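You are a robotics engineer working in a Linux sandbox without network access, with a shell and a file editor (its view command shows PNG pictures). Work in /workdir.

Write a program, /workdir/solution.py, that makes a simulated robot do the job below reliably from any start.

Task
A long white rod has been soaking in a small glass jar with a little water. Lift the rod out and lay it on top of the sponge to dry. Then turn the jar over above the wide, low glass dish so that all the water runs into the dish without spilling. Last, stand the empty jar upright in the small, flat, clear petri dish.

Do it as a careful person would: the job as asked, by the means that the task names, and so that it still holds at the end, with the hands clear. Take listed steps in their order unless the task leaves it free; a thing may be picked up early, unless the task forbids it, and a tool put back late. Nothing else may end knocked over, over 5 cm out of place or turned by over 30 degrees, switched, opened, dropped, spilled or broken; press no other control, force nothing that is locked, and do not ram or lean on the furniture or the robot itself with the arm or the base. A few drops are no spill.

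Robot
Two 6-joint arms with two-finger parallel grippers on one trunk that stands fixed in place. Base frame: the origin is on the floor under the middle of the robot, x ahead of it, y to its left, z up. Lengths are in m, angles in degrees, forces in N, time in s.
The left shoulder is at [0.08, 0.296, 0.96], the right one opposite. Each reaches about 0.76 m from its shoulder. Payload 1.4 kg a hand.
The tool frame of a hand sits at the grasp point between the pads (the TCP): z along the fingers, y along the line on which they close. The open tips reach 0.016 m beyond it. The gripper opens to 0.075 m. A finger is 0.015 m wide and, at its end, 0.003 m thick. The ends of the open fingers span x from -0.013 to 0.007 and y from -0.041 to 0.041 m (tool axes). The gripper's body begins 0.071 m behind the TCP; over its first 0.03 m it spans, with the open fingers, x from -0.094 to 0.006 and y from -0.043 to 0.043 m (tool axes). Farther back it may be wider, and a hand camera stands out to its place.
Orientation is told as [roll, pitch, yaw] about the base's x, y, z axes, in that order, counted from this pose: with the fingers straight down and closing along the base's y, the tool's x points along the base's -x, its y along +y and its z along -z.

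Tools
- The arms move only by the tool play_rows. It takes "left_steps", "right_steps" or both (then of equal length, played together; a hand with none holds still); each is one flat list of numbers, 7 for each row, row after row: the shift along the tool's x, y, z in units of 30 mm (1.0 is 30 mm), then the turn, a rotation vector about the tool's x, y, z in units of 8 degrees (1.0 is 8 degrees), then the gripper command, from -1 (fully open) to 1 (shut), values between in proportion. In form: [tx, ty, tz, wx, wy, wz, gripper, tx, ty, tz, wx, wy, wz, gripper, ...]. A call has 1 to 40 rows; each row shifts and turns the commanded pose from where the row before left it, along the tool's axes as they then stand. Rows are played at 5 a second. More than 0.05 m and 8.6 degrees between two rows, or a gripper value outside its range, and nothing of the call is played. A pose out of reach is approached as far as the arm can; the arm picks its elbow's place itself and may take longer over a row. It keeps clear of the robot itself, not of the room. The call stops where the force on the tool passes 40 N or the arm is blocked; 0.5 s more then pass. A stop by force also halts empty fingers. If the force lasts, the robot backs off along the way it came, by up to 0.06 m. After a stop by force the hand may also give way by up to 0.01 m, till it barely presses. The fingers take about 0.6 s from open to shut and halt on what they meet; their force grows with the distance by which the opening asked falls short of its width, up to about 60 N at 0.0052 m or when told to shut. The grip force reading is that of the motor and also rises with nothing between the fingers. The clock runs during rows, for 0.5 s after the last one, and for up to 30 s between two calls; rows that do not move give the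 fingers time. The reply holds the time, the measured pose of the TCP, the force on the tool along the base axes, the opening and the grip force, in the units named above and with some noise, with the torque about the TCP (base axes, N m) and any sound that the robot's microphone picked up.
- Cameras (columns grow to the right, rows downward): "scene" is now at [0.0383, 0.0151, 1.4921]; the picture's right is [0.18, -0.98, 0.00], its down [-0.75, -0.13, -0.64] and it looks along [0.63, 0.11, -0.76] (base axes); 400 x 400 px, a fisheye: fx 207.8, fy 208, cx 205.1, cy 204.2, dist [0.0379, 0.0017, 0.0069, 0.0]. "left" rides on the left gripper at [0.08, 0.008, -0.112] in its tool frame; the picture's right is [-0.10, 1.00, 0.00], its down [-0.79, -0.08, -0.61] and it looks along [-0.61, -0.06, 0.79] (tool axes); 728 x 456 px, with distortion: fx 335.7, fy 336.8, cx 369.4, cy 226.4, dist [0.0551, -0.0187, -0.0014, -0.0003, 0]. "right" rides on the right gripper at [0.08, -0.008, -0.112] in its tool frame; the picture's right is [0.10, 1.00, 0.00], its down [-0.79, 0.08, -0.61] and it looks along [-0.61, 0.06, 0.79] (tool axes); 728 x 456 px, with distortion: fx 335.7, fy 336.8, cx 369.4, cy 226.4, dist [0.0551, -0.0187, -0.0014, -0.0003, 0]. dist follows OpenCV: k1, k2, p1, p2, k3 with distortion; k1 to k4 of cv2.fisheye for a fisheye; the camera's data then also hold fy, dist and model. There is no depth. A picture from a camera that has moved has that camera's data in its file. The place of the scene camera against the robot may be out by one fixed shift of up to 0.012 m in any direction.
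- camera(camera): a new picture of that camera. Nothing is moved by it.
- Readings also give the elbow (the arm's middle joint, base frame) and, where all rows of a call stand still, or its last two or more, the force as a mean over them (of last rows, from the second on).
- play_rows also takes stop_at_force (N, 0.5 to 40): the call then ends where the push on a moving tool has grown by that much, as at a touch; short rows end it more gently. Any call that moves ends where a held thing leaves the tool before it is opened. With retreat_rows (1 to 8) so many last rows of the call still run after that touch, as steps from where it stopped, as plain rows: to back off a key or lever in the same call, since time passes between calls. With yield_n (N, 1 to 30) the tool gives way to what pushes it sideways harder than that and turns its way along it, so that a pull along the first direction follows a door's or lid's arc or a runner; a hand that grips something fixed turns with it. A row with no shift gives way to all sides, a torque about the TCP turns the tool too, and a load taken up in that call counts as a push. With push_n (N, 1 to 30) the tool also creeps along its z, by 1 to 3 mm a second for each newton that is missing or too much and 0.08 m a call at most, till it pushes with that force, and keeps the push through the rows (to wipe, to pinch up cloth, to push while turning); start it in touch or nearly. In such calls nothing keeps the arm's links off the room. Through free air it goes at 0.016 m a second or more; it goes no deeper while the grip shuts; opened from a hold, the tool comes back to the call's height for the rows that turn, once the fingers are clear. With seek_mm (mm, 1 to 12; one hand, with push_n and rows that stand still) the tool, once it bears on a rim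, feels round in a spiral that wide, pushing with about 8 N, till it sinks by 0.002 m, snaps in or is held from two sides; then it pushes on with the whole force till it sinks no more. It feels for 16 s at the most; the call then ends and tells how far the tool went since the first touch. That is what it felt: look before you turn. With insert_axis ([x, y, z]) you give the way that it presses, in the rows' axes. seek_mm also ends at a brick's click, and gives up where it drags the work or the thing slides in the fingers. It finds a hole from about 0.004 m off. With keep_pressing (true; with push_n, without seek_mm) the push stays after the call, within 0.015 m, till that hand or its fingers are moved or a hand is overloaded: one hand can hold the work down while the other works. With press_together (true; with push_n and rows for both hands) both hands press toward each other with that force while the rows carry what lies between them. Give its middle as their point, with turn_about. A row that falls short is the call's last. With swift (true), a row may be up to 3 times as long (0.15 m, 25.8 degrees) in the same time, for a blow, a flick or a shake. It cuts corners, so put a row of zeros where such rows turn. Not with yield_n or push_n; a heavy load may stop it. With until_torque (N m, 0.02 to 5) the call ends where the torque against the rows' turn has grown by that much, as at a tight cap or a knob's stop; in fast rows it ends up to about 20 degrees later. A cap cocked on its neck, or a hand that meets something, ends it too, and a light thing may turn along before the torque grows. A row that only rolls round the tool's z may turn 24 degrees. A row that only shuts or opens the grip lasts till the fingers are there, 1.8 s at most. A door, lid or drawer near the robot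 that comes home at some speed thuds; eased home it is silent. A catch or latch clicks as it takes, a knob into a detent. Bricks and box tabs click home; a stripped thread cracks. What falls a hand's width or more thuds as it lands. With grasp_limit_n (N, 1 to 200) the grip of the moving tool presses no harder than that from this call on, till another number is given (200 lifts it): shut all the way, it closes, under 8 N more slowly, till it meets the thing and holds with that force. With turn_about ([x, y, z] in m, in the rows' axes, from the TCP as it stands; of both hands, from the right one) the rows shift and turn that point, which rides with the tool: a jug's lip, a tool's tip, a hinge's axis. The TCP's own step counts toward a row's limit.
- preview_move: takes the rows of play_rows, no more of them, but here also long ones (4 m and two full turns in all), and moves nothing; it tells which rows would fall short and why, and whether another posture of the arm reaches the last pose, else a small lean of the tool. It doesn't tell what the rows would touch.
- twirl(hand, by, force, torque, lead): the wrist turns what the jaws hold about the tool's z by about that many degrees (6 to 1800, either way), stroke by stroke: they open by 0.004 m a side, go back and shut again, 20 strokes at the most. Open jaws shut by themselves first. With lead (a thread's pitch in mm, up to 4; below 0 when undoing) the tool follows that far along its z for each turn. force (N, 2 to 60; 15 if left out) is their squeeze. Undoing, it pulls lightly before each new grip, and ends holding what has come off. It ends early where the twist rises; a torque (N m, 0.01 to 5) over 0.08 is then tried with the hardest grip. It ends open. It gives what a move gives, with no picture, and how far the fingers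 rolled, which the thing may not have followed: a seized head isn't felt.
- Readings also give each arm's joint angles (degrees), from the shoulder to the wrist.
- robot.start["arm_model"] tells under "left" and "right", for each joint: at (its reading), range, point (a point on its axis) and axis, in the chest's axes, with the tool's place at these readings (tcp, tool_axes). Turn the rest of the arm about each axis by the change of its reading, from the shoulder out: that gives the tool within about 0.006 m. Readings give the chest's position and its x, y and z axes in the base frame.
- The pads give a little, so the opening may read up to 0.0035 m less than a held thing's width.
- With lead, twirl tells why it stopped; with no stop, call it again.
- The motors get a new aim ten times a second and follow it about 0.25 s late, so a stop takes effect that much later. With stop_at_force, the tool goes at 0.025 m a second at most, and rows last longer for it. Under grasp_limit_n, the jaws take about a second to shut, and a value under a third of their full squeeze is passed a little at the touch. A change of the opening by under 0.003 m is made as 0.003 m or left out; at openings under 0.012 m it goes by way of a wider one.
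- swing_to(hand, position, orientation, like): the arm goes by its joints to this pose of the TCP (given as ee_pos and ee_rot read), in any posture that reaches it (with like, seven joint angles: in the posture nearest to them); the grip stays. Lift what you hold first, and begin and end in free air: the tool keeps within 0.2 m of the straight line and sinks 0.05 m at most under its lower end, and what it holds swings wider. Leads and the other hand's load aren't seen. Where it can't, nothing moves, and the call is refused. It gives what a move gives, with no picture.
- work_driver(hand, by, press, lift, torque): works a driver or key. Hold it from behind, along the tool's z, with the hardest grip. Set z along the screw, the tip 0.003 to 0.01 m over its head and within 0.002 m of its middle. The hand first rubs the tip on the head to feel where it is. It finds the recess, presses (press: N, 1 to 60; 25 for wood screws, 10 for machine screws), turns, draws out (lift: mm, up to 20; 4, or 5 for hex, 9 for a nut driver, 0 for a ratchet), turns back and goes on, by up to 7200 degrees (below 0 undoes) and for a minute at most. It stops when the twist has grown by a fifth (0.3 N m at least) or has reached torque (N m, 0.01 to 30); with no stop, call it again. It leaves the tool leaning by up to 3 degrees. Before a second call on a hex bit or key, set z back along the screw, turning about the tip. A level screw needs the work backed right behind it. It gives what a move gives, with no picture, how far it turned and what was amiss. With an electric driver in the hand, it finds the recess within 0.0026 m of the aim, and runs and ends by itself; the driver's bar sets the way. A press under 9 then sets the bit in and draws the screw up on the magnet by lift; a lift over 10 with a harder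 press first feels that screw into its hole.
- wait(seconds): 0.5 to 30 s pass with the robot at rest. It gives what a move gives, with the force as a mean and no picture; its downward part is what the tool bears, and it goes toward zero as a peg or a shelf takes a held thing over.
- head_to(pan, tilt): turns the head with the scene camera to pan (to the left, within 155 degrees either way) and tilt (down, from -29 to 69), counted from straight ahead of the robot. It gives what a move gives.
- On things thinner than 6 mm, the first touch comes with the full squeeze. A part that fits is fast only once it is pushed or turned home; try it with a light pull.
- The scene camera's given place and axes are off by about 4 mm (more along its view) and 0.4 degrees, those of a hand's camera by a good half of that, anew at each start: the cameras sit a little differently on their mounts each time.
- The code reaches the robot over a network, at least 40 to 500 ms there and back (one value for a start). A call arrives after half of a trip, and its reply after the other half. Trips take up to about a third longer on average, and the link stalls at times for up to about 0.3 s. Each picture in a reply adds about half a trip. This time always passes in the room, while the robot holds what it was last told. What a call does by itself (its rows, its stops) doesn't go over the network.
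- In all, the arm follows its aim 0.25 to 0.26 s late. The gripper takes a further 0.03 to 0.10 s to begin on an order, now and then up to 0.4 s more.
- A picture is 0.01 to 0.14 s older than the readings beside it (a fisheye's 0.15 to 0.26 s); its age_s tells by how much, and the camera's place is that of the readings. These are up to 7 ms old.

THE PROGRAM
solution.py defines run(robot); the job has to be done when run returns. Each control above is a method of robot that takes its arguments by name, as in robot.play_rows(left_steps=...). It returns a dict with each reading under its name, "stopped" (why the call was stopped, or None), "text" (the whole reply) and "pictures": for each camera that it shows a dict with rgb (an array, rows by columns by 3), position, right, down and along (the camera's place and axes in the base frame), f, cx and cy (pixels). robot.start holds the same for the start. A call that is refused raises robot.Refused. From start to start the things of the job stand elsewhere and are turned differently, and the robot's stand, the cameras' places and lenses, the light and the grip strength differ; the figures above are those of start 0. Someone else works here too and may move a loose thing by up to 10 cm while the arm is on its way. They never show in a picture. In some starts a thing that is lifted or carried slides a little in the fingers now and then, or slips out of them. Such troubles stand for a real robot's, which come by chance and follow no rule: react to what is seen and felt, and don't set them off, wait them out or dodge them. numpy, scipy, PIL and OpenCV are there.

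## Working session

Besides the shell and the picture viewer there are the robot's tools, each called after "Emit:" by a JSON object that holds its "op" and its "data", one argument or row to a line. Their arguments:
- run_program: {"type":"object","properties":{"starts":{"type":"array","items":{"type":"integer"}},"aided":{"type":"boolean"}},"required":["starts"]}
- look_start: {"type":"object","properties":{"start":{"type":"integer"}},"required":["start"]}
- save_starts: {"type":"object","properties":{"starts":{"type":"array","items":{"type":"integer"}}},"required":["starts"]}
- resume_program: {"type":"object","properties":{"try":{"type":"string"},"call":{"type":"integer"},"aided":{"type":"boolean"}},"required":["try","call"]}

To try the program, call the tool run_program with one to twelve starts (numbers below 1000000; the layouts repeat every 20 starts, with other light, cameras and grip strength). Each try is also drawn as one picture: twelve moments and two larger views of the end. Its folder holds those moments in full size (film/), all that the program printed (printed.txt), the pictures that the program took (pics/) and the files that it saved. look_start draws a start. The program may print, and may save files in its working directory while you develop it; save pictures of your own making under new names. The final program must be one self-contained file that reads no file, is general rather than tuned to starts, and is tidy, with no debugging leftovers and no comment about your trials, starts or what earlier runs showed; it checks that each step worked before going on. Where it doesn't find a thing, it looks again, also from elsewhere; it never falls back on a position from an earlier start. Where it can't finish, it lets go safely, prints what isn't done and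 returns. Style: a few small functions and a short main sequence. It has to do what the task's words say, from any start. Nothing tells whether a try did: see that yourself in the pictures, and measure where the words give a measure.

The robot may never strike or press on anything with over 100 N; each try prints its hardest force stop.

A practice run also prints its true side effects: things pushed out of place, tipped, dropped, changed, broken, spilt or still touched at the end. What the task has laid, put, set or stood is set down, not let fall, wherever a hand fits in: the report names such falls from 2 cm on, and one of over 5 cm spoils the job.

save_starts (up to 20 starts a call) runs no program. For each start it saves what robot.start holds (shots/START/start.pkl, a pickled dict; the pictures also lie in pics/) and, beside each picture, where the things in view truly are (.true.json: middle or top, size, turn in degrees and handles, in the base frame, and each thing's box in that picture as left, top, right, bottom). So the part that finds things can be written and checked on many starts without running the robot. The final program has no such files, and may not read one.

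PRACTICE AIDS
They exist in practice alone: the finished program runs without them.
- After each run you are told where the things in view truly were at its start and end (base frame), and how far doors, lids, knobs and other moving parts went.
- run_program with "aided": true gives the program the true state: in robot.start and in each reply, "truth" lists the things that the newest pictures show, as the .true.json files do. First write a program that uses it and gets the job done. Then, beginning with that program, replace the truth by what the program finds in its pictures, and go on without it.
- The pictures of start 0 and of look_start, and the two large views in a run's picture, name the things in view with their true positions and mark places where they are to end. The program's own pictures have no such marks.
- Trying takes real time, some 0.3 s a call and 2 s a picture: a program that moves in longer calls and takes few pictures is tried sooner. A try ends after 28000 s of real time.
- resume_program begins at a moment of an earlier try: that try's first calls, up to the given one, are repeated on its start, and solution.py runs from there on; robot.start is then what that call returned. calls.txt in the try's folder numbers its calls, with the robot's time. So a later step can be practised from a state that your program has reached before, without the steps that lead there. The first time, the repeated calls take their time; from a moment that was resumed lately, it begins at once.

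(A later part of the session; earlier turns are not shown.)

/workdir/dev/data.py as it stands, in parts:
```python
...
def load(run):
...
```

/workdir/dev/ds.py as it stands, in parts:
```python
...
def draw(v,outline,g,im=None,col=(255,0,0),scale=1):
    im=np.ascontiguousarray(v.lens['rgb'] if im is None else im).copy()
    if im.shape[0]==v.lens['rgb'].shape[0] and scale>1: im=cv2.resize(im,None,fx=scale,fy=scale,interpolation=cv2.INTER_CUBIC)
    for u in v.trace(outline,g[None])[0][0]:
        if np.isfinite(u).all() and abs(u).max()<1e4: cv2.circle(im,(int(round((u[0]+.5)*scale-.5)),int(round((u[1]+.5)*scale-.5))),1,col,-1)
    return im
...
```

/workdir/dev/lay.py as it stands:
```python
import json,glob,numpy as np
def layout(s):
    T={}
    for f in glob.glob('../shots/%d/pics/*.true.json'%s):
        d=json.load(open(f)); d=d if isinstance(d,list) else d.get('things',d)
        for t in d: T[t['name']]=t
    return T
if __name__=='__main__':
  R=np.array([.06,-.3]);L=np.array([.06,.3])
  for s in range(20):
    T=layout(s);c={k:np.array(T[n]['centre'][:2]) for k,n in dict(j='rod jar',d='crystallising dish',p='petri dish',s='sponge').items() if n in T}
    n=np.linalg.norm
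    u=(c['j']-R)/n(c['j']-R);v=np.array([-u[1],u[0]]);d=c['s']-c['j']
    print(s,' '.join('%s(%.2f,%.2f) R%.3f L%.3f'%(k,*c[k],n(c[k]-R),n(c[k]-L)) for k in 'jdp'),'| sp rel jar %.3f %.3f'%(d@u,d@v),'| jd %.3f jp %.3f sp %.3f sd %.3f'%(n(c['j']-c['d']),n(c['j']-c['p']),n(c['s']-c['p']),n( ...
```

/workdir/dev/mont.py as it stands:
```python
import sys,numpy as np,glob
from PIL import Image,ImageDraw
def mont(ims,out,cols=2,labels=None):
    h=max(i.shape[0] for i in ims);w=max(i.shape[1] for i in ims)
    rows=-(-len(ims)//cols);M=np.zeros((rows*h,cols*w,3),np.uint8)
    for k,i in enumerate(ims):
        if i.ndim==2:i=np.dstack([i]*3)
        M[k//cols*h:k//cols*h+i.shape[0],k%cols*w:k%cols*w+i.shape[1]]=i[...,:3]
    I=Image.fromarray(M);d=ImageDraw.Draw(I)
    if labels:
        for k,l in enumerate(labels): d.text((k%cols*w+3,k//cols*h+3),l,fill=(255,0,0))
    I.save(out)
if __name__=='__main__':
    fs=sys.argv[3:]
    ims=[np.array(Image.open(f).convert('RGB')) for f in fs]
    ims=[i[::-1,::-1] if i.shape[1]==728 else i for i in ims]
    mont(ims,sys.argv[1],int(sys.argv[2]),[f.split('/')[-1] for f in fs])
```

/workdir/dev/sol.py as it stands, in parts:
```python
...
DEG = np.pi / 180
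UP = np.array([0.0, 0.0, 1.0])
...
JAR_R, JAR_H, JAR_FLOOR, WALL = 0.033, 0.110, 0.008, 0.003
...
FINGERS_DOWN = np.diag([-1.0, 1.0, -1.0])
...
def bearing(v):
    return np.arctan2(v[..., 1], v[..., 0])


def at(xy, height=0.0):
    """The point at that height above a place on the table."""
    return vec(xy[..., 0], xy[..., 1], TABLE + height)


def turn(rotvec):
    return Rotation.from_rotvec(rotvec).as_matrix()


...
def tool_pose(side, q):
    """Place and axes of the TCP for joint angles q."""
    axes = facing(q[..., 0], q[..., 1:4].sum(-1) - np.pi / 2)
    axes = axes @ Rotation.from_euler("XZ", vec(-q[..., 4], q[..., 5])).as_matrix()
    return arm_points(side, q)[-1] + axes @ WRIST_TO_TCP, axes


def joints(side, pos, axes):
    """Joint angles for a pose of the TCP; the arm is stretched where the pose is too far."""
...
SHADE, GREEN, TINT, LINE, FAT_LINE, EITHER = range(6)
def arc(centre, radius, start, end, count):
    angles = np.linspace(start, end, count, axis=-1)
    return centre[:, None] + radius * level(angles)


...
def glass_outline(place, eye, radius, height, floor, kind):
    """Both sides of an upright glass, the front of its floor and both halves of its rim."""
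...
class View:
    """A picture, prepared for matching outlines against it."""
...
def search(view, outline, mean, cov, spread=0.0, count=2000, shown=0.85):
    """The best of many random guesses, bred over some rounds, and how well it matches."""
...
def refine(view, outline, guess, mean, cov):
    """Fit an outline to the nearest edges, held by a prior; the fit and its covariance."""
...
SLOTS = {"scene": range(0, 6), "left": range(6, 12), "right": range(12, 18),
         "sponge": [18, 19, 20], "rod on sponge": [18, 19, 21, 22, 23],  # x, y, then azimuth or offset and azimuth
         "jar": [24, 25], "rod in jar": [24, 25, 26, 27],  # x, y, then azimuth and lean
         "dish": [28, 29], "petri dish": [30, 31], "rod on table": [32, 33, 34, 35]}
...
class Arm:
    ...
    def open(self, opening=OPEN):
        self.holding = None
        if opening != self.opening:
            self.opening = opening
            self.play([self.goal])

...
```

View /workdir/runs/029_start2/film.png

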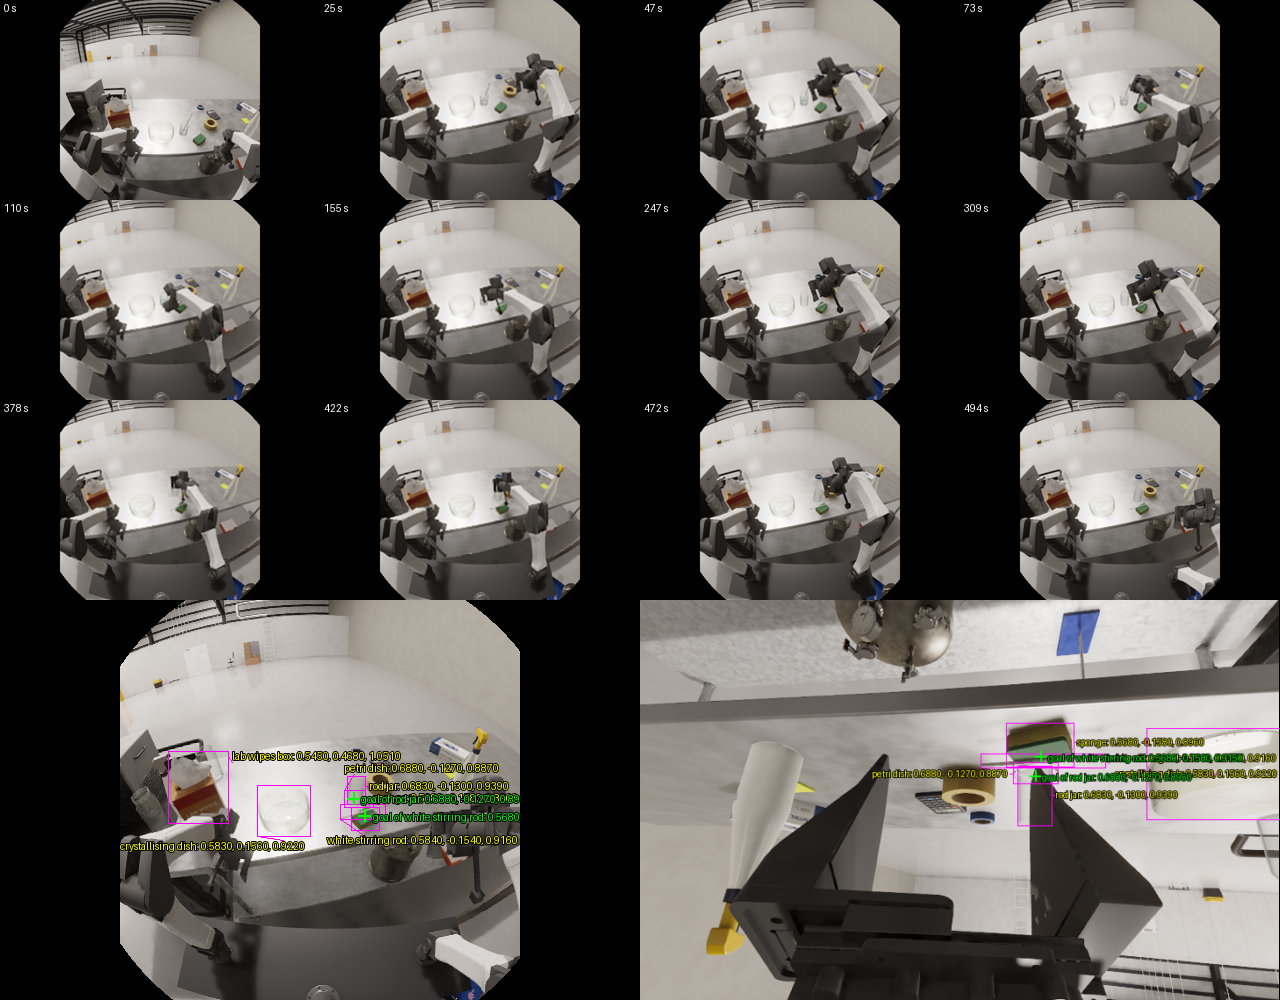

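```bash
cd /workdir/dev; cat > hs.py <<'E'
import sys,pickle,numpy as np
from sol import *
np.set_printoptions(precision=1,suppress=True,linewidth=170)
for d in sys.argv[1:]:
    st,L=pickle.load(open(d+'/log.pkl','rb')); print(d)
    for e in L:
        r=e['reply']
        for side in ('right','left'):
            h,hold=e['holds'][side]
            if h!='jar' or side+'_ee_pos' not in r or e['name']=='camera': continue
            t=[t for t in r.get('truth',[]) if t['name']=='rod jar']
            if not t: continue
            axes=Rotation.from_euler("xyz",r[side+"_ee_rot"],degrees=True).as_matrix()@FINGERS_DOWN
            q=joints(side,np.array(r[side+"_ee_pos"]),axes)
            pos,ax=tool_pose(side,q+e['mean'][SLOTS[side]])
            c=np.array(t[0]['centre'])
            bel=(0.055*UP-hold[0])@hold[1]
            print(e['n'],'t%.0f'%r['clock'],e['stack'][-2][:8],[s for s in e['stack'] if s in('pour','set_down','spot','stand_jar')][:1],'jar in tool',((c-pos)@ax*1000),'believed',bel*1000,'tilt',t[0].get('tilt'),'gap %.1f'%(r[side+'_finger_gap']*1000),'F',r[side+'_finger_force'])
E
python3 hs.py ../runs/029_start0 ../runs/029_start1; python3 hs.py ../runs/029_start2 | head -24
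```

```text
../runs/029_start0
63 t139 empty_ja [] jar in tool [ 4.6 -3.1  2.1] believed [10.4 -0.1  4.1] tilt 0 gap 62.6 F 59.9
64 t141 empty_ja [] jar in tool [ 5.3 -2.9  2.8] believed [10.4 -0.1  4.1] tilt 0 gap 62.6 F 60.2
65 t147 empty_ja ['pour'] jar in tool [ 6.1 -4.4  2.5] believed [10.4 -0.1  4.1] tilt 10 gap 62.6 F 59.7
68 t153 empty_ja ['pour'] jar in tool [ 9.7 -2.2  2.1] believed [ 9.9 -0.3  4.1] tilt 46 gap 62.6 F 59.9
69 t154 empty_ja ['pour'] jar in tool [ 9.4 -2.2  2.1] believed [ 9.9 -0.3  4.1] tilt 46 gap 62.6 F 60.2
70 t162 empty_ja ['pour'] jar in tool [15.1 -0.1  0.7] believed [ 9.9 -0.3  4.1] tilt 97 gap 62.6 F 59.9
71 t167 empty_ja ['pour'] jar in tool [12.6 -4.8  3.5] believed [ 9.9 -0.3  4.1] tilt 136 gap 62.6 F 60.0
72 t170 empty_ja ['pour'] jar in tool [12.4 -4.9  3.5] believed [ 9.9 -0.3  4.1] tilt 136 gap 62.6 F 59.9
73 t178 empty_ja ['pour'] jar in tool [ 6.  -5.4  2.8] believed [ 9.9 -0.3  4.1] tilt 11 gap 62.6 F 60.1
74 t182 put_jar_ ['spot'] jar in tool [ 8.  -2.1  2.1] believed [ 9.9 -0.3  4.1] tilt 13 gap 62.6 F 59.7
78 t189 put_jar_ ['stand_jar'] jar in tool [11.5 -1.3  4.5] believed [9.8 0.5 6.7] tilt 0 gap 62.6 F 59.8
79 t192 put_jar_ ['stand_jar'] jar in tool [11.5 -1.1  5.4] believed [9.8 0.5 6.7] tilt 0 gap 62.6 F 59.4
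80 t193 put_jar_ ['stand_jar'] jar in tool [11.1 -2.5  4.8] believed [9.8 0.5 6.7] tilt 1 gap 62.6 F 60.4
81 t195 put_jar_ ['stand_jar'] jar in tool [11.3 -1.4  4.2] believed [9.8 0.5 6.7] tilt 1 gap 62.6 F 60.2
84 t198 put_jar_ ['stand_jar'] jar in tool [10.3 -2.2  7.2] believed [16.4 -0.6  9.5] tilt 1 gap 62.6 F 60.5
87 t200 put_jar_ ['stand_jar'] jar in tool [ 9.8 -1.8  6.5] believed [16.4 -0.5  9.5] tilt 1 gap 62.6 F 59.4
88 t202 put_jar_ ['stand_jar'] jar in tool [ 9.9 -2.6  6.6] believed [16.4 -0.5  9.5] tilt 0 gap 62.6 F 59.4
89 t205 put_jar_ ['set_down'] jar in tool [10.  -2.9  6.3] believed [16.4 -0.5  9.5] tilt 0 gap 62.6 F 59.6
90 t206 put_jar_ ['set_down'] jar in tool [10.5 -2.6  6.5] believed [16.4 -0.5  9.5] tilt 0 gap 62.6 F 60.1
91 t209 put_jar_ ['set_down'] jar in tool [13.2 -3.   7.3] believed [16.4 -0.5  9.5] tilt 1 gap 62.6 F 59.4
../runs/029_start1
63 t145 empty_ja [] jar in tool [ 0.7 -0.1  5.4] believed [10.5  2.7  3.2] tilt 1 gap 62.6 F 59.0
64 t148 empty_ja [] jar in tool [1.4 0.  4.6] believed [10.5  2.7  3.2] tilt 1 gap 62.6 F 59.2
65 t153 empty_ja ['pour'] jar in tool [ 6.1 -0.3  2.8] believed [10.5  2.7  3.2] tilt 4 gap 62.6 F 59.0
68 t160 empty_ja ['pour'] jar in tool [ 7.6 -4.8  4.7] believed [13.4  3.1  6.4] tilt 46 gap 62.6 F 59.0
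69 t168 empty_ja ['pour'] jar in tool [17.3 -7.2  8. ] believed [13.4  3.1  6.4] tilt 98 gap 62.6 F 59.0
70 t173 empty_ja ['pour'] jar in tool [15.7 -3.6 12.9] believed [13.4  3.1  6.4] tilt 136 gap 62.6 F 58.9
71 t175 empty_ja ['pour'] jar in tool [15.8 -3.9 12.9] believed [13.4  3.1  6.4] tilt 136 gap 62.6 F 59.3
72 t183 empty_ja ['pour'] jar in tool [ 3.9 -1.5  3.9] believed [13.4  3.1  6.4] tilt 5 gap 62.6 F 59.3
73 t188 put_jar_ ['spot'] jar in tool [6.5 3.6 1. ] believed [13.4  3.1  6.4] tilt 19 gap 62.6 F 58.6
77 t195 put_jar_ ['stand_jar'] jar in tool [8.8 1.1 9.1] believed [17.4  2.5  7.8] tilt 1 gap 62.6 F 58.9
78 t198 put_jar_ ['stand_jar'] jar in tool [8.7 0.  9.2] believed [17.4  2.5  7.8] tilt 0 gap 62.6 F 58.8
79 t200 put_jar_ ['stand_jar'] jar in tool [7.7 0.5 9.3] believed [17.4  2.5  7.8] tilt 0 gap 62.6 F 59.1
80 t201 put_jar_ ['stand_jar'] jar in tool [7.9 0.8 9.4] believed [17.4  2.5  7.8] tilt 0 gap 62.6 F 58.3
83 t204 put_jar_ ['stand_jar'] jar in tool [8.2 1.7 9.7] believed [17.2  2.4  7.6] tilt 0 gap 62.6 F 58.7
86 t208 put_jar_ ['stand_jar'] jar in tool [7.1 1.3 9.9] believed [17.3  2.4  8.1] tilt 0 gap 62.6 F 59.0
87 t211 put_jar_ ['set_down'] jar in tool [ 7.   1.4 10.5] believed [17.3  2.4  8.1] tilt 0 gap 62.6 F 59.2
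88 t212 put_jar_ ['set_down'] jar in tool [ 7.5  1.5 10.6] believed [17.3  2.4  8.1] tilt 0 gap 62.6 F 58.7
89 t215 put_jar_ ['set_down'] jar in tool [11.6  1.3 10.1] believed [17.3  2.4  8.1] tilt 2 gap 62.6 F 59.2
../runs/029_start2
72 t177 empty_ja [] jar in tool [ 5.  -0.2 -1.9] believed [ 7.5 -1.6  3.6] tilt 0 gap 62.4 F 56.1
73 t180 empty_ja [] jar in tool [ 5.   0.  -2.8] believed [ 7.5 -1.6  3.6] tilt 1 gap 62.4 F 55.6
74 t185 empty_ja ['pour'] jar in tool [ 6.5 -1.1 -2.3] believed [ 7.5 -1.6  3.6] tilt 7 gap 62.4 F 56.4
77 t192 empty_ja ['pour'] jar in tool [ 7.4 -1.7 -1.6] believed [ 8.1 -2.1  3.5] tilt 46 gap 62.4 F 55.9
78 t194 empty_ja ['pour'] jar in tool [ 6.5 -1.4 -2. ] believed [ 8.1 -2.1  3.5] tilt 47 gap 62.4 F 56.3
79 t203 empty_ja ['pour'] jar in tool [13.5 -3.1 -1.7] believed [ 8.1 -2.1  3.5] tilt 98 gap 62.3 F 55.8
80 t208 empty_ja ['pour'] jar in tool [10.7 -5.2  1. ] believed [ 8.1 -2.1  3.5] tilt 137 gap 62.3 F 55.9
81 t211 empty_ja ['pour'] jar in tool [10.6 -5.1  1. ] believed [ 8.1 -2.1  3.5] tilt 137 gap 62.3 F 55.0
82 t219 empty_ja ['pour'] jar in tool [10.8 -0.8 -0.1] believed [ 8.1 -2.1  3.5] tilt 9 gap 62.3 F 55.7
83 t224 let_go [] jar in tool [ 9.9  0.6 -1.1] believed [ 8.1 -2.1  3.5] tilt 2 gap 62.3 F 55.5
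84 t227 let_go [] jar in tool [ 9.   0.5 -0.6] believed [ 8.1 -2.1  3.5] tilt 3 gap 62.3 F 56.0
85 t229 let_go [] jar in tool [9.3 0.2 0.4] believed [ 8.1 -2.1  3.5] tilt 3 gap 62.3 F 55.8
86 t232 let_go ['set_down'] jar in tool [ 9.6 -0.5  0.7] believed [ 8.1 -2.1  3.5] tilt 3 gap 62.3 F 55.6
87 t234 let_go ['set_down'] jar in tool [ 9.8 -0.4  0.3] believed [ 8.1 -2.1  3.5] tilt 2 gap 62.3 F 55.7
88 t237 let_go ['set_down'] jar in tool [14.1  0.6  0.7] believed [ 8.1 -2.1  3.5] tilt 0 gap 62.3 F 55.6
114 t297 put_jar_ [] jar in tool [34.   1.2  8.6] believed [34.3  0.5 17.2] tilt 1 gap 62.3 F 56.4
115 t299 put_jar_ [] jar in tool [33.7  1.3  8.9] believed [34.3  0.5 17.2] tilt 0 gap 62.3 F 55.7
116 t302 put_jar_ ['spot'] jar in tool [102.7  25.8 108. ] believed [34.3  0.5 17.2] tilt 0 gap 0.0 F 43.3
137 t349 put_jar_ [] jar in tool [34.5 -1.2  9.1] believed [36.3 -2.2 12.8] tilt 1 gap 62.5 F 55.9
138 t352 put_jar_ [] jar in tool [35.4 -1.3  8.7] believed [36.3 -2.2 12.8] tilt 0 gap 62.5 F 55.5
139 t356 put_jar_ ['spot'] jar in tool [35.9 -0.1  7.2] believed [36.3 -2.2 12.8] tilt 26 gap 62.5 F 55.7
143 t367 put_jar_ ['stand_jar'] jar in tool [44.8 -3.9 13.3] believed [34.  -0.3 17.9] tilt 7 gap 62.3 F 54.6
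144 t368 put_jar_ ['stand_jar'] jar in tool [44.5 -4.  13. ] believed [34.  -0.3 17.9] tilt 6 gap 62.3 F 54.4
```

```bash
cd /workdir/dev; cat > gv.py <<'E'
import sys,pickle,numpy as np,cv2
from sol import *
from mont import mont
def gauges(d):
    st,L=pickle.load(open(d+'/log.pkl','rb'))
    for i,e in enumerate(L):
        if e['name']=='camera' and 'gauge_jar' in e['stack']:
            side=e['args']['camera']; r=e['reply']
            k=i
            while side+'_ee_pos' not in L[k]['reply']: k-=1
            rr=L[k]['reply']
            axes=Rotation.from_euler("xyz",rr[side+"_ee_rot"],degrees=True).as_matrix()@FINGERS_DOWN
            q=joints(side,np.array(rr[side+"_ee_pos"]),axes)
            yield e['n'],side,r['pictures'][side],q,e['holds'][side][1],L[i+1]['holds'][side][1]
def jview(side,pic,q,hold):
    view=View(side,pic,q);pos,axes=tool_pose(side,q)
    view.pivot, twist = at(np.zeros(2)) + hold[0], hold[1] @ axes.T
    view.eye, view.axes, view.q = view.pivot + twist @ (view.eye - pos), twist @ view.axes, None
    return view
if __name__=='__main__':
    from ds import draw
    ims=[];lab=[]
    for d in sys.argv[1:]:
        for n,side,pic,q,h0,h1 in gauges(d):
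            v=jview(side,pic,q,h1)
            im=draw(v,held_jar_outline,np.zeros(8))[::-1,::-1][150:,200:540]
            ims.append(im);lab.append('%s %d %.1f'%(d[-3:],n,h1[0][2]*1000))
    mont(ims,'/tmp/a.png',5,lab)
E
python3 gv.py ../runs/029_start0 ../runs/029_start1 ../runs/029_start2
```

```text
(no output)
```

View /tmp/a.png

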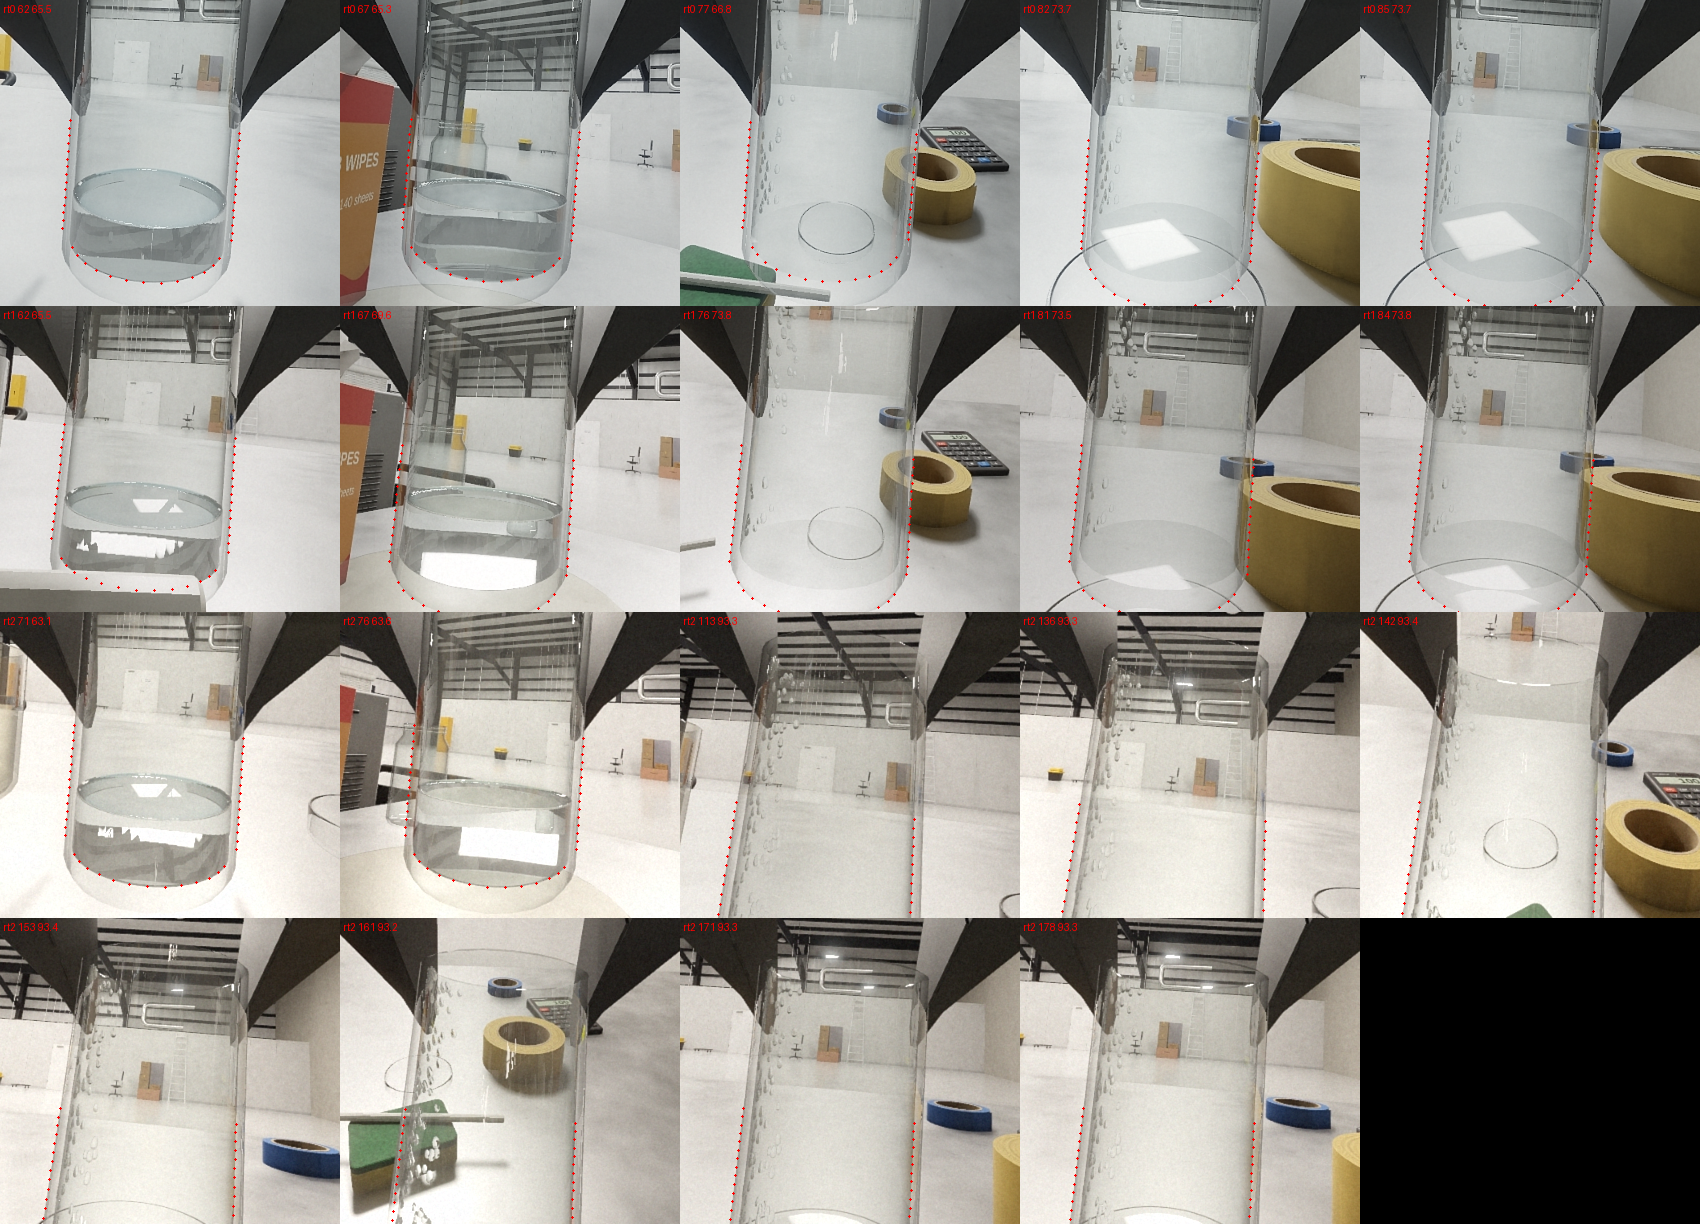

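```bash
cd /workdir/dev; cat > gt2.py <<'E'
import sys,numpy as np,cv2
from sol import *
from gv import gauges,jview
from ds import draw
from mont import mont
np.set_printoptions(precision=1,suppress=True,linewidth=170)
def make(rb,zb,rim):
    def o(place,eye):
        c=glass_outline(place, eye, JAR_R, JAR_H*0.6, JAR_FLOOR, SHADE)[:3]
        near=bearing(eye-at(place))
        c.append((arc(at(place,zb),rb,near-1.1,near+1.1,13),SHADE))
        if rim: c+=glass_outline(place, eye, JAR_R, JAR_H, JAR_FLOOR, SHADE)[3:]
        return c
    return o
ims=[];lab=[]
for d in sys.argv[1:]:
    G=list(gauges(d)); holds={}
    for n,side,pic,q,h0,h1 in G:
        out=[]
        for key in ((0.030,0,0),(0.032,0.001,0),(0.031,0.0005,1)):
            o=make(*key)
            fresh=abs(h0[0][1])<1e-9
            h=h0 if fresh or key not in holds else holds[key]
            v=jview(side,pic,q,h)
            mean, cov = np.zeros(8), np.diag([0.003, 0.002, 0.005, 0.7 * DEG, 4 * DEG, 0.1 * DEG, 1e-5, 1e-5]) ** 2
            g,s=search(v,o,mean,cov,shown=0.6)
            g=refine(v,o,g,mean,cov)[0]
            h=holds[key]=h[0] + g[:3], turn(g[3:6]) @ h[1]
            base=(-h[0])@h[1]
            out.append('%.2f %s p%.1f'%(s,h[0]*1000,np.degrees(-np.arcsin(h[1][2,2]))))
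            if key[2]==0 and key[1]>0: ims.append(draw(jview(side,pic,q,h),o,np.zeros(8))[::-1,::-1][150:,200:540]);lab.append('%s %d'%(d[-3:],n))
        print(d[-3:],n,' | '.join(out))
mont(ims,'/tmp/a.png',5,lab)
E
python3 gt2.py ../runs/029_start0 ../runs/029_start1 ../runs/029_start2
```

```text
rt0 62 0.93 [ 3.7  0.1 65.4] p40.3 | 0.87 [ 3.6  0.1 73.2] p40.0 | 0.84 [ 4.4  0.2 65. ] p41.5
rt0 67 0.93 [ 3.2  0.3 65.2] p39.0 | 0.85 [ 3.5  0.3 73.1] p39.8 | 0.77 [ 4.4  0.3 64.5] p41.3
rt0 77 0.80 [ 3.8  0.3 65. ] p40.5 | 0.75 [-1.  -1.3 79.2] p42.2 | 0.70 [ 4.3  0.4 64.1] p40.0
rt0 82 0.88 [ 3.3  0.6 65.6] p39.7 | 0.88 [ 3.3  0.6 73.7] p39.8 | 0.83 [ 4.3  0.7 65. ] p41.4
rt0 85 0.87 [ 3.3  0.5 65.5] p39.8 | 0.89 [ 3.4  0.5 73.6] p40.2 | 0.84 [ 3.8  0.6 65.2] p41.0
rt1 62 0.85 [ 3.5 -2.7 72.9] p34.6 | 0.84 [ 3.5 -2.7 73. ] p34.6 | 0.75 [ 3.4 -2.7 65.3] p34.4
rt1 67 0.92 [ 2.2 -3.  69.7] p34.7 | 0.93 [ 2.2 -3.  69.7] p34.7 | 0.77 [ 3.9 -3.2 60.7] p36.8
rt1 76 0.87 [ 3.2 -2.4 65.7] p34.0 | 0.80 [ 3.7 -2.4 73.7] p34.6 | 0.76 [ 4.3 -2.3 65. ] p35.3
rt1 81 0.72 [ 3.5 -2.2 65.3] p34.3 | 0.69 [ 3.8 -2.3 73.3] p34.5 | 0.61 [ 3.4 -2.3 65.3] p34.4
rt1 84 0.71 [ 4.  -2.2 73.5] p34.9 | 0.72 [ 4.  -2.2 73.5] p35.0 | 0.60 [ 4.  -2.1 65.3] p35.8
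rt2 71 0.90 [ 1.7  1.6 63.1] p37.3 | 0.87 [ 1.8  1.6 63.1] p37.5 | 0.87 [ 1.9  1.6 63. ] p38.1
rt2 76 0.93 [ 2.6  2.  63.3] p37.8 | 0.88 [ 3.9  2.  62.5] p40.8 | 0.86 [ 4.3  2.  62.2] p39.9
rt2 113 0.84 [-0.9 -0.1 93.2] p25.7 | 0.84 [-0.9 -0.1 93.2] p25.7 | 0.68 [-0.1 -0.1 82.8] p26.6
rt2 136 0.86 [ 3.6  2.3 93.3] p24.8 | 0.86 [ 3.6  2.3 93.3] p24.8 | 0.67 [ 4.6  2.3 83. ] p25.9
rt2 142 0.85 [-1.6  0.4 93.3] p25.9 | 0.85 [-1.6  0.4 93.3] p25.9 | 0.66 [-0.3  0.5 91. ] p27.3
rt2 153 0.87 [-1.4  0.3 93.3] p26.4 | 0.87 [-1.4  0.3 93.3] p26.4 | 0.72 [-1.9  3.7 78.9] p26.5
rt2 161 0.76 [-2.3  3.8 89.3] p27.2 | 0.76 [-2.3  3.8 89.3] p27.2 | 0.54 [-1.2  3.8 74.7] p27.3
rt2 171 0.88 [-8.6  1.5 89.4] p32.4 | 0.88 [-8.7  1.5 89.3] p32.4 | 0.73 [-1.8  3.4 79.2] p32.3
rt2 178 0.89 [-8.8  1.6 82.7] p32.2 | 0.89 [-9.   1.6 82.8] p32.0 | 0.79 [-6.2  1.5 88.1] p35.0
```

```bash
cd /workdir/dev; cat > gt2.py <<'E'
import sys,numpy as np,cv2
from sol import *
from gv import gauges,jview
from ds import draw
from mont import mont
np.set_printoptions(precision=1,suppress=True,linewidth=170)
def make(kind):
    def o(place,eye):
        c=glass_outline(place, eye, JAR_R, JAR_H*0.6, JAR_FLOOR, SHADE)[:3]
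        i=glass_outline(place, eye, JAR_R-WALL, JAR_H*0.6, JAR_FLOOR, SHADE)[:2]
        near=bearing(eye-at(place))
        b=[(arc(at(place,0),0.030,near-1.1,near+1.1,13),SHADE)]
        return {0:c+b,1:c+b+i,2:c[:2]+i}[kind]
    return o
ims=[];lab=[]
for d in sys.argv[1:]:
    G=list(gauges(d)); holds={}
    for n,side,pic,q,h0,h1 in G:
        out=[]
        for key in (0,1,2):
            o=make(key)
            fresh=abs(h0[0][1])<1e-9
            h=h0 if fresh or key not in holds else holds[key]
            v=jview(side,pic,q,h)
            mean, cov = np.zeros(8), np.diag([0.002, 0.002, 0.003 if key<2 else 1e-5, 0.7 * DEG, 3 * DEG, 0.1 * DEG, 1e-5, 1e-5]) ** 2
            g,s=search(v,o,mean,cov,shown=1)
            g=refine(v,o,g,mean,cov)[0]
            h=holds[key]=h[0] + g[:3], turn(g[3:6]) @ h[1]
            base=(-h[0])@h[1]
            out.append('%.2f %s p%.1f r%.1f'%(s,h[0]*1000,np.degrees(-np.arcsin(h[1][2,2])),np.degrees(np.arcsin(h[1][2,1]))))
            if key==1: ims.append(draw(jview(side,pic,q,h),o,np.zeros(8))[::-1,::-1][150:,200:540]);lab.append('%s %d'%(d[-3:],n))
        print(d[-3:],n,' | '.join(out))
mont(ims,'/tmp/a.png',5,lab)
E
python3 gt2.py ../runs/029_start0 ../runs/029_start1 ../runs/029_start2
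```

```text
rt0 62 0.82 [ 3.7  0.1 65.4] p40.3 r-0.0 | 0.81 [ 3.6  0.2 65.5] p40.2 r-0.1 | 0.80 [ 3.8  0.1 62.4] p40.4 r0.0
rt0 67 0.65 [ 3.6  0.3 64.9] p39.3 r-0.2 | 0.64 [ 3.5  0.3 65. ] p39.5 r-0.2 | 0.52 [ 3.6  0.4 62.4] p40.4 r-0.1
rt0 77 0.57 [ 0.2 -0.9 68. ] p43.6 r-0.9 | 0.63 [ 3.9  0.3 65. ] p40.8 r-0.0 | 0.65 [ 4.5  0.5 62.4] p41.5 r-0.2
rt0 82 0.71 [ 3.2  0.7 65.6] p39.7 r-0.1 | 0.73 [ 3.4  0.6 65.5] p40.0 r0.1 | 0.78 [ 4.   0.6 62.4] p41.0 r0.1
rt0 85 0.71 [ 3.2  0.6 65.5] p39.8 r-0.0 | 0.73 [ 3.3  0.5 65.5] p40.1 r0.1 | 0.73 [ 4.1  0.6 62.4] p41.3 r0.1
rt1 62 0.64 [ 3.2 -2.6 65.5] p34.1 r-0.2 | 0.65 [ 3.2 -2.7 65.5] p34.1 r-0.2 | 0.75 [ 3.3 -2.7 62.8] p34.3 r-0.1
rt1 67 0.68 [ 2.6 -3.  61.8] p35.4 r-0.3 | 0.63 [ 2.4 -3.1 61.9] p35.3 r-0.2 | 0.67 [ 2.4 -3.1 62.8] p35.3 r-0.1
rt1 76 0.61 [ 3.3 -2.4 65.7] p34.2 r-0.2 | 0.64 [ 3.4 -2.4 65.6] p34.2 r-0.2 | 0.61 [ 3.8 -2.4 62.8] p34.7 r-0.2
rt1 81 0.50 [ 3.4 -2.3 65.3] p34.0 r-0.2 | 0.49 [ 3.5 -2.2 65.1] p33.9 r-0.1 | 0.56 [-1.8 -4.2 62.8] p37.3 r-0.7
rt1 84 0.47 [ 3.5 -2.2 65.4] p34.1 r-0.2 | 0.48 [ 3.5 -2.1 65.5] p34.4 r-0.2 | 0.60 [-2.4 -4.1 62.8] p37.6 r-1.0
rt2 71 0.83 [ 1.7  1.5 63.1] p37.3 r0.1 | 0.79 [ 1.7  1.6 63.1] p37.4 r0.1 | 0.81 [ 1.7  1.6 62.6] p37.4 r0.1
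rt2 76 0.76 [ 2.5  2.  63.3] p37.8 r0.2 | 0.67 [ 2.4  2.  63.4] p37.5 r0.1 | 0.59 [ 2.3  2.1 62.6] p37.1 r0.0
rt2 113 0.47 [ 0.  -0.2 93.3] p26.6 r-0.4 | 0.60 [ 4.2  1.7 93.3] p24.7 r-0.3 | 0.72 [ 4.4  1.7 93.3] p24.8 r-0.3
rt2 136 0.46 [-0.   0.6 93.3] p27.2 r-0.2 | 0.61 [ 3.4  2.4 93.3] p24.8 r-0.1 | 0.75 [ 3.4  2.4 93.3] p24.8 r-0.1
rt2 142 0.49 [-1.4  0.4 93.3] p26.1 r-0.2 | 0.55 [ 3.3  2.3 93.3] p24.8 r-0.2 | 0.69 [ 3.2  2.3 93.3] p24.7 r-0.2
rt2 153 0.48 [-1.4  0.3 93.3] p26.4 r-0.1 | 0.62 [ 3.9  2.3 93.3] p25.6 r-0.1 | 0.76 [ 3.8  2.3 93.3] p25.6 r-0.1
rt2 161 0.41 [-1.8  3.7 93.3] p28.6 r0.0 | 0.46 [ 3.   2.6 93.3] p25.6 r-0.5 | 0.53 [ 4.1  2.3 93.3] p28.1 r0.0
rt2 171 0.50 [-2.6  3.3 93.3] p31.4 r0.1 | 0.62 [ 3.2  2.  93.3] p30.8 r-0.0 | 0.80 [ 3.7  1.9 93.3] p31.3 r0.0
rt2 178 0.50 [-7.1  1.7 93.4] p33.7 r-0.1 | 0.63 [ 3.7  2.  93.3] p31.2 r0.2 | 0.79 [ 3.9  2.  93.3] p31.4 r0.2
```

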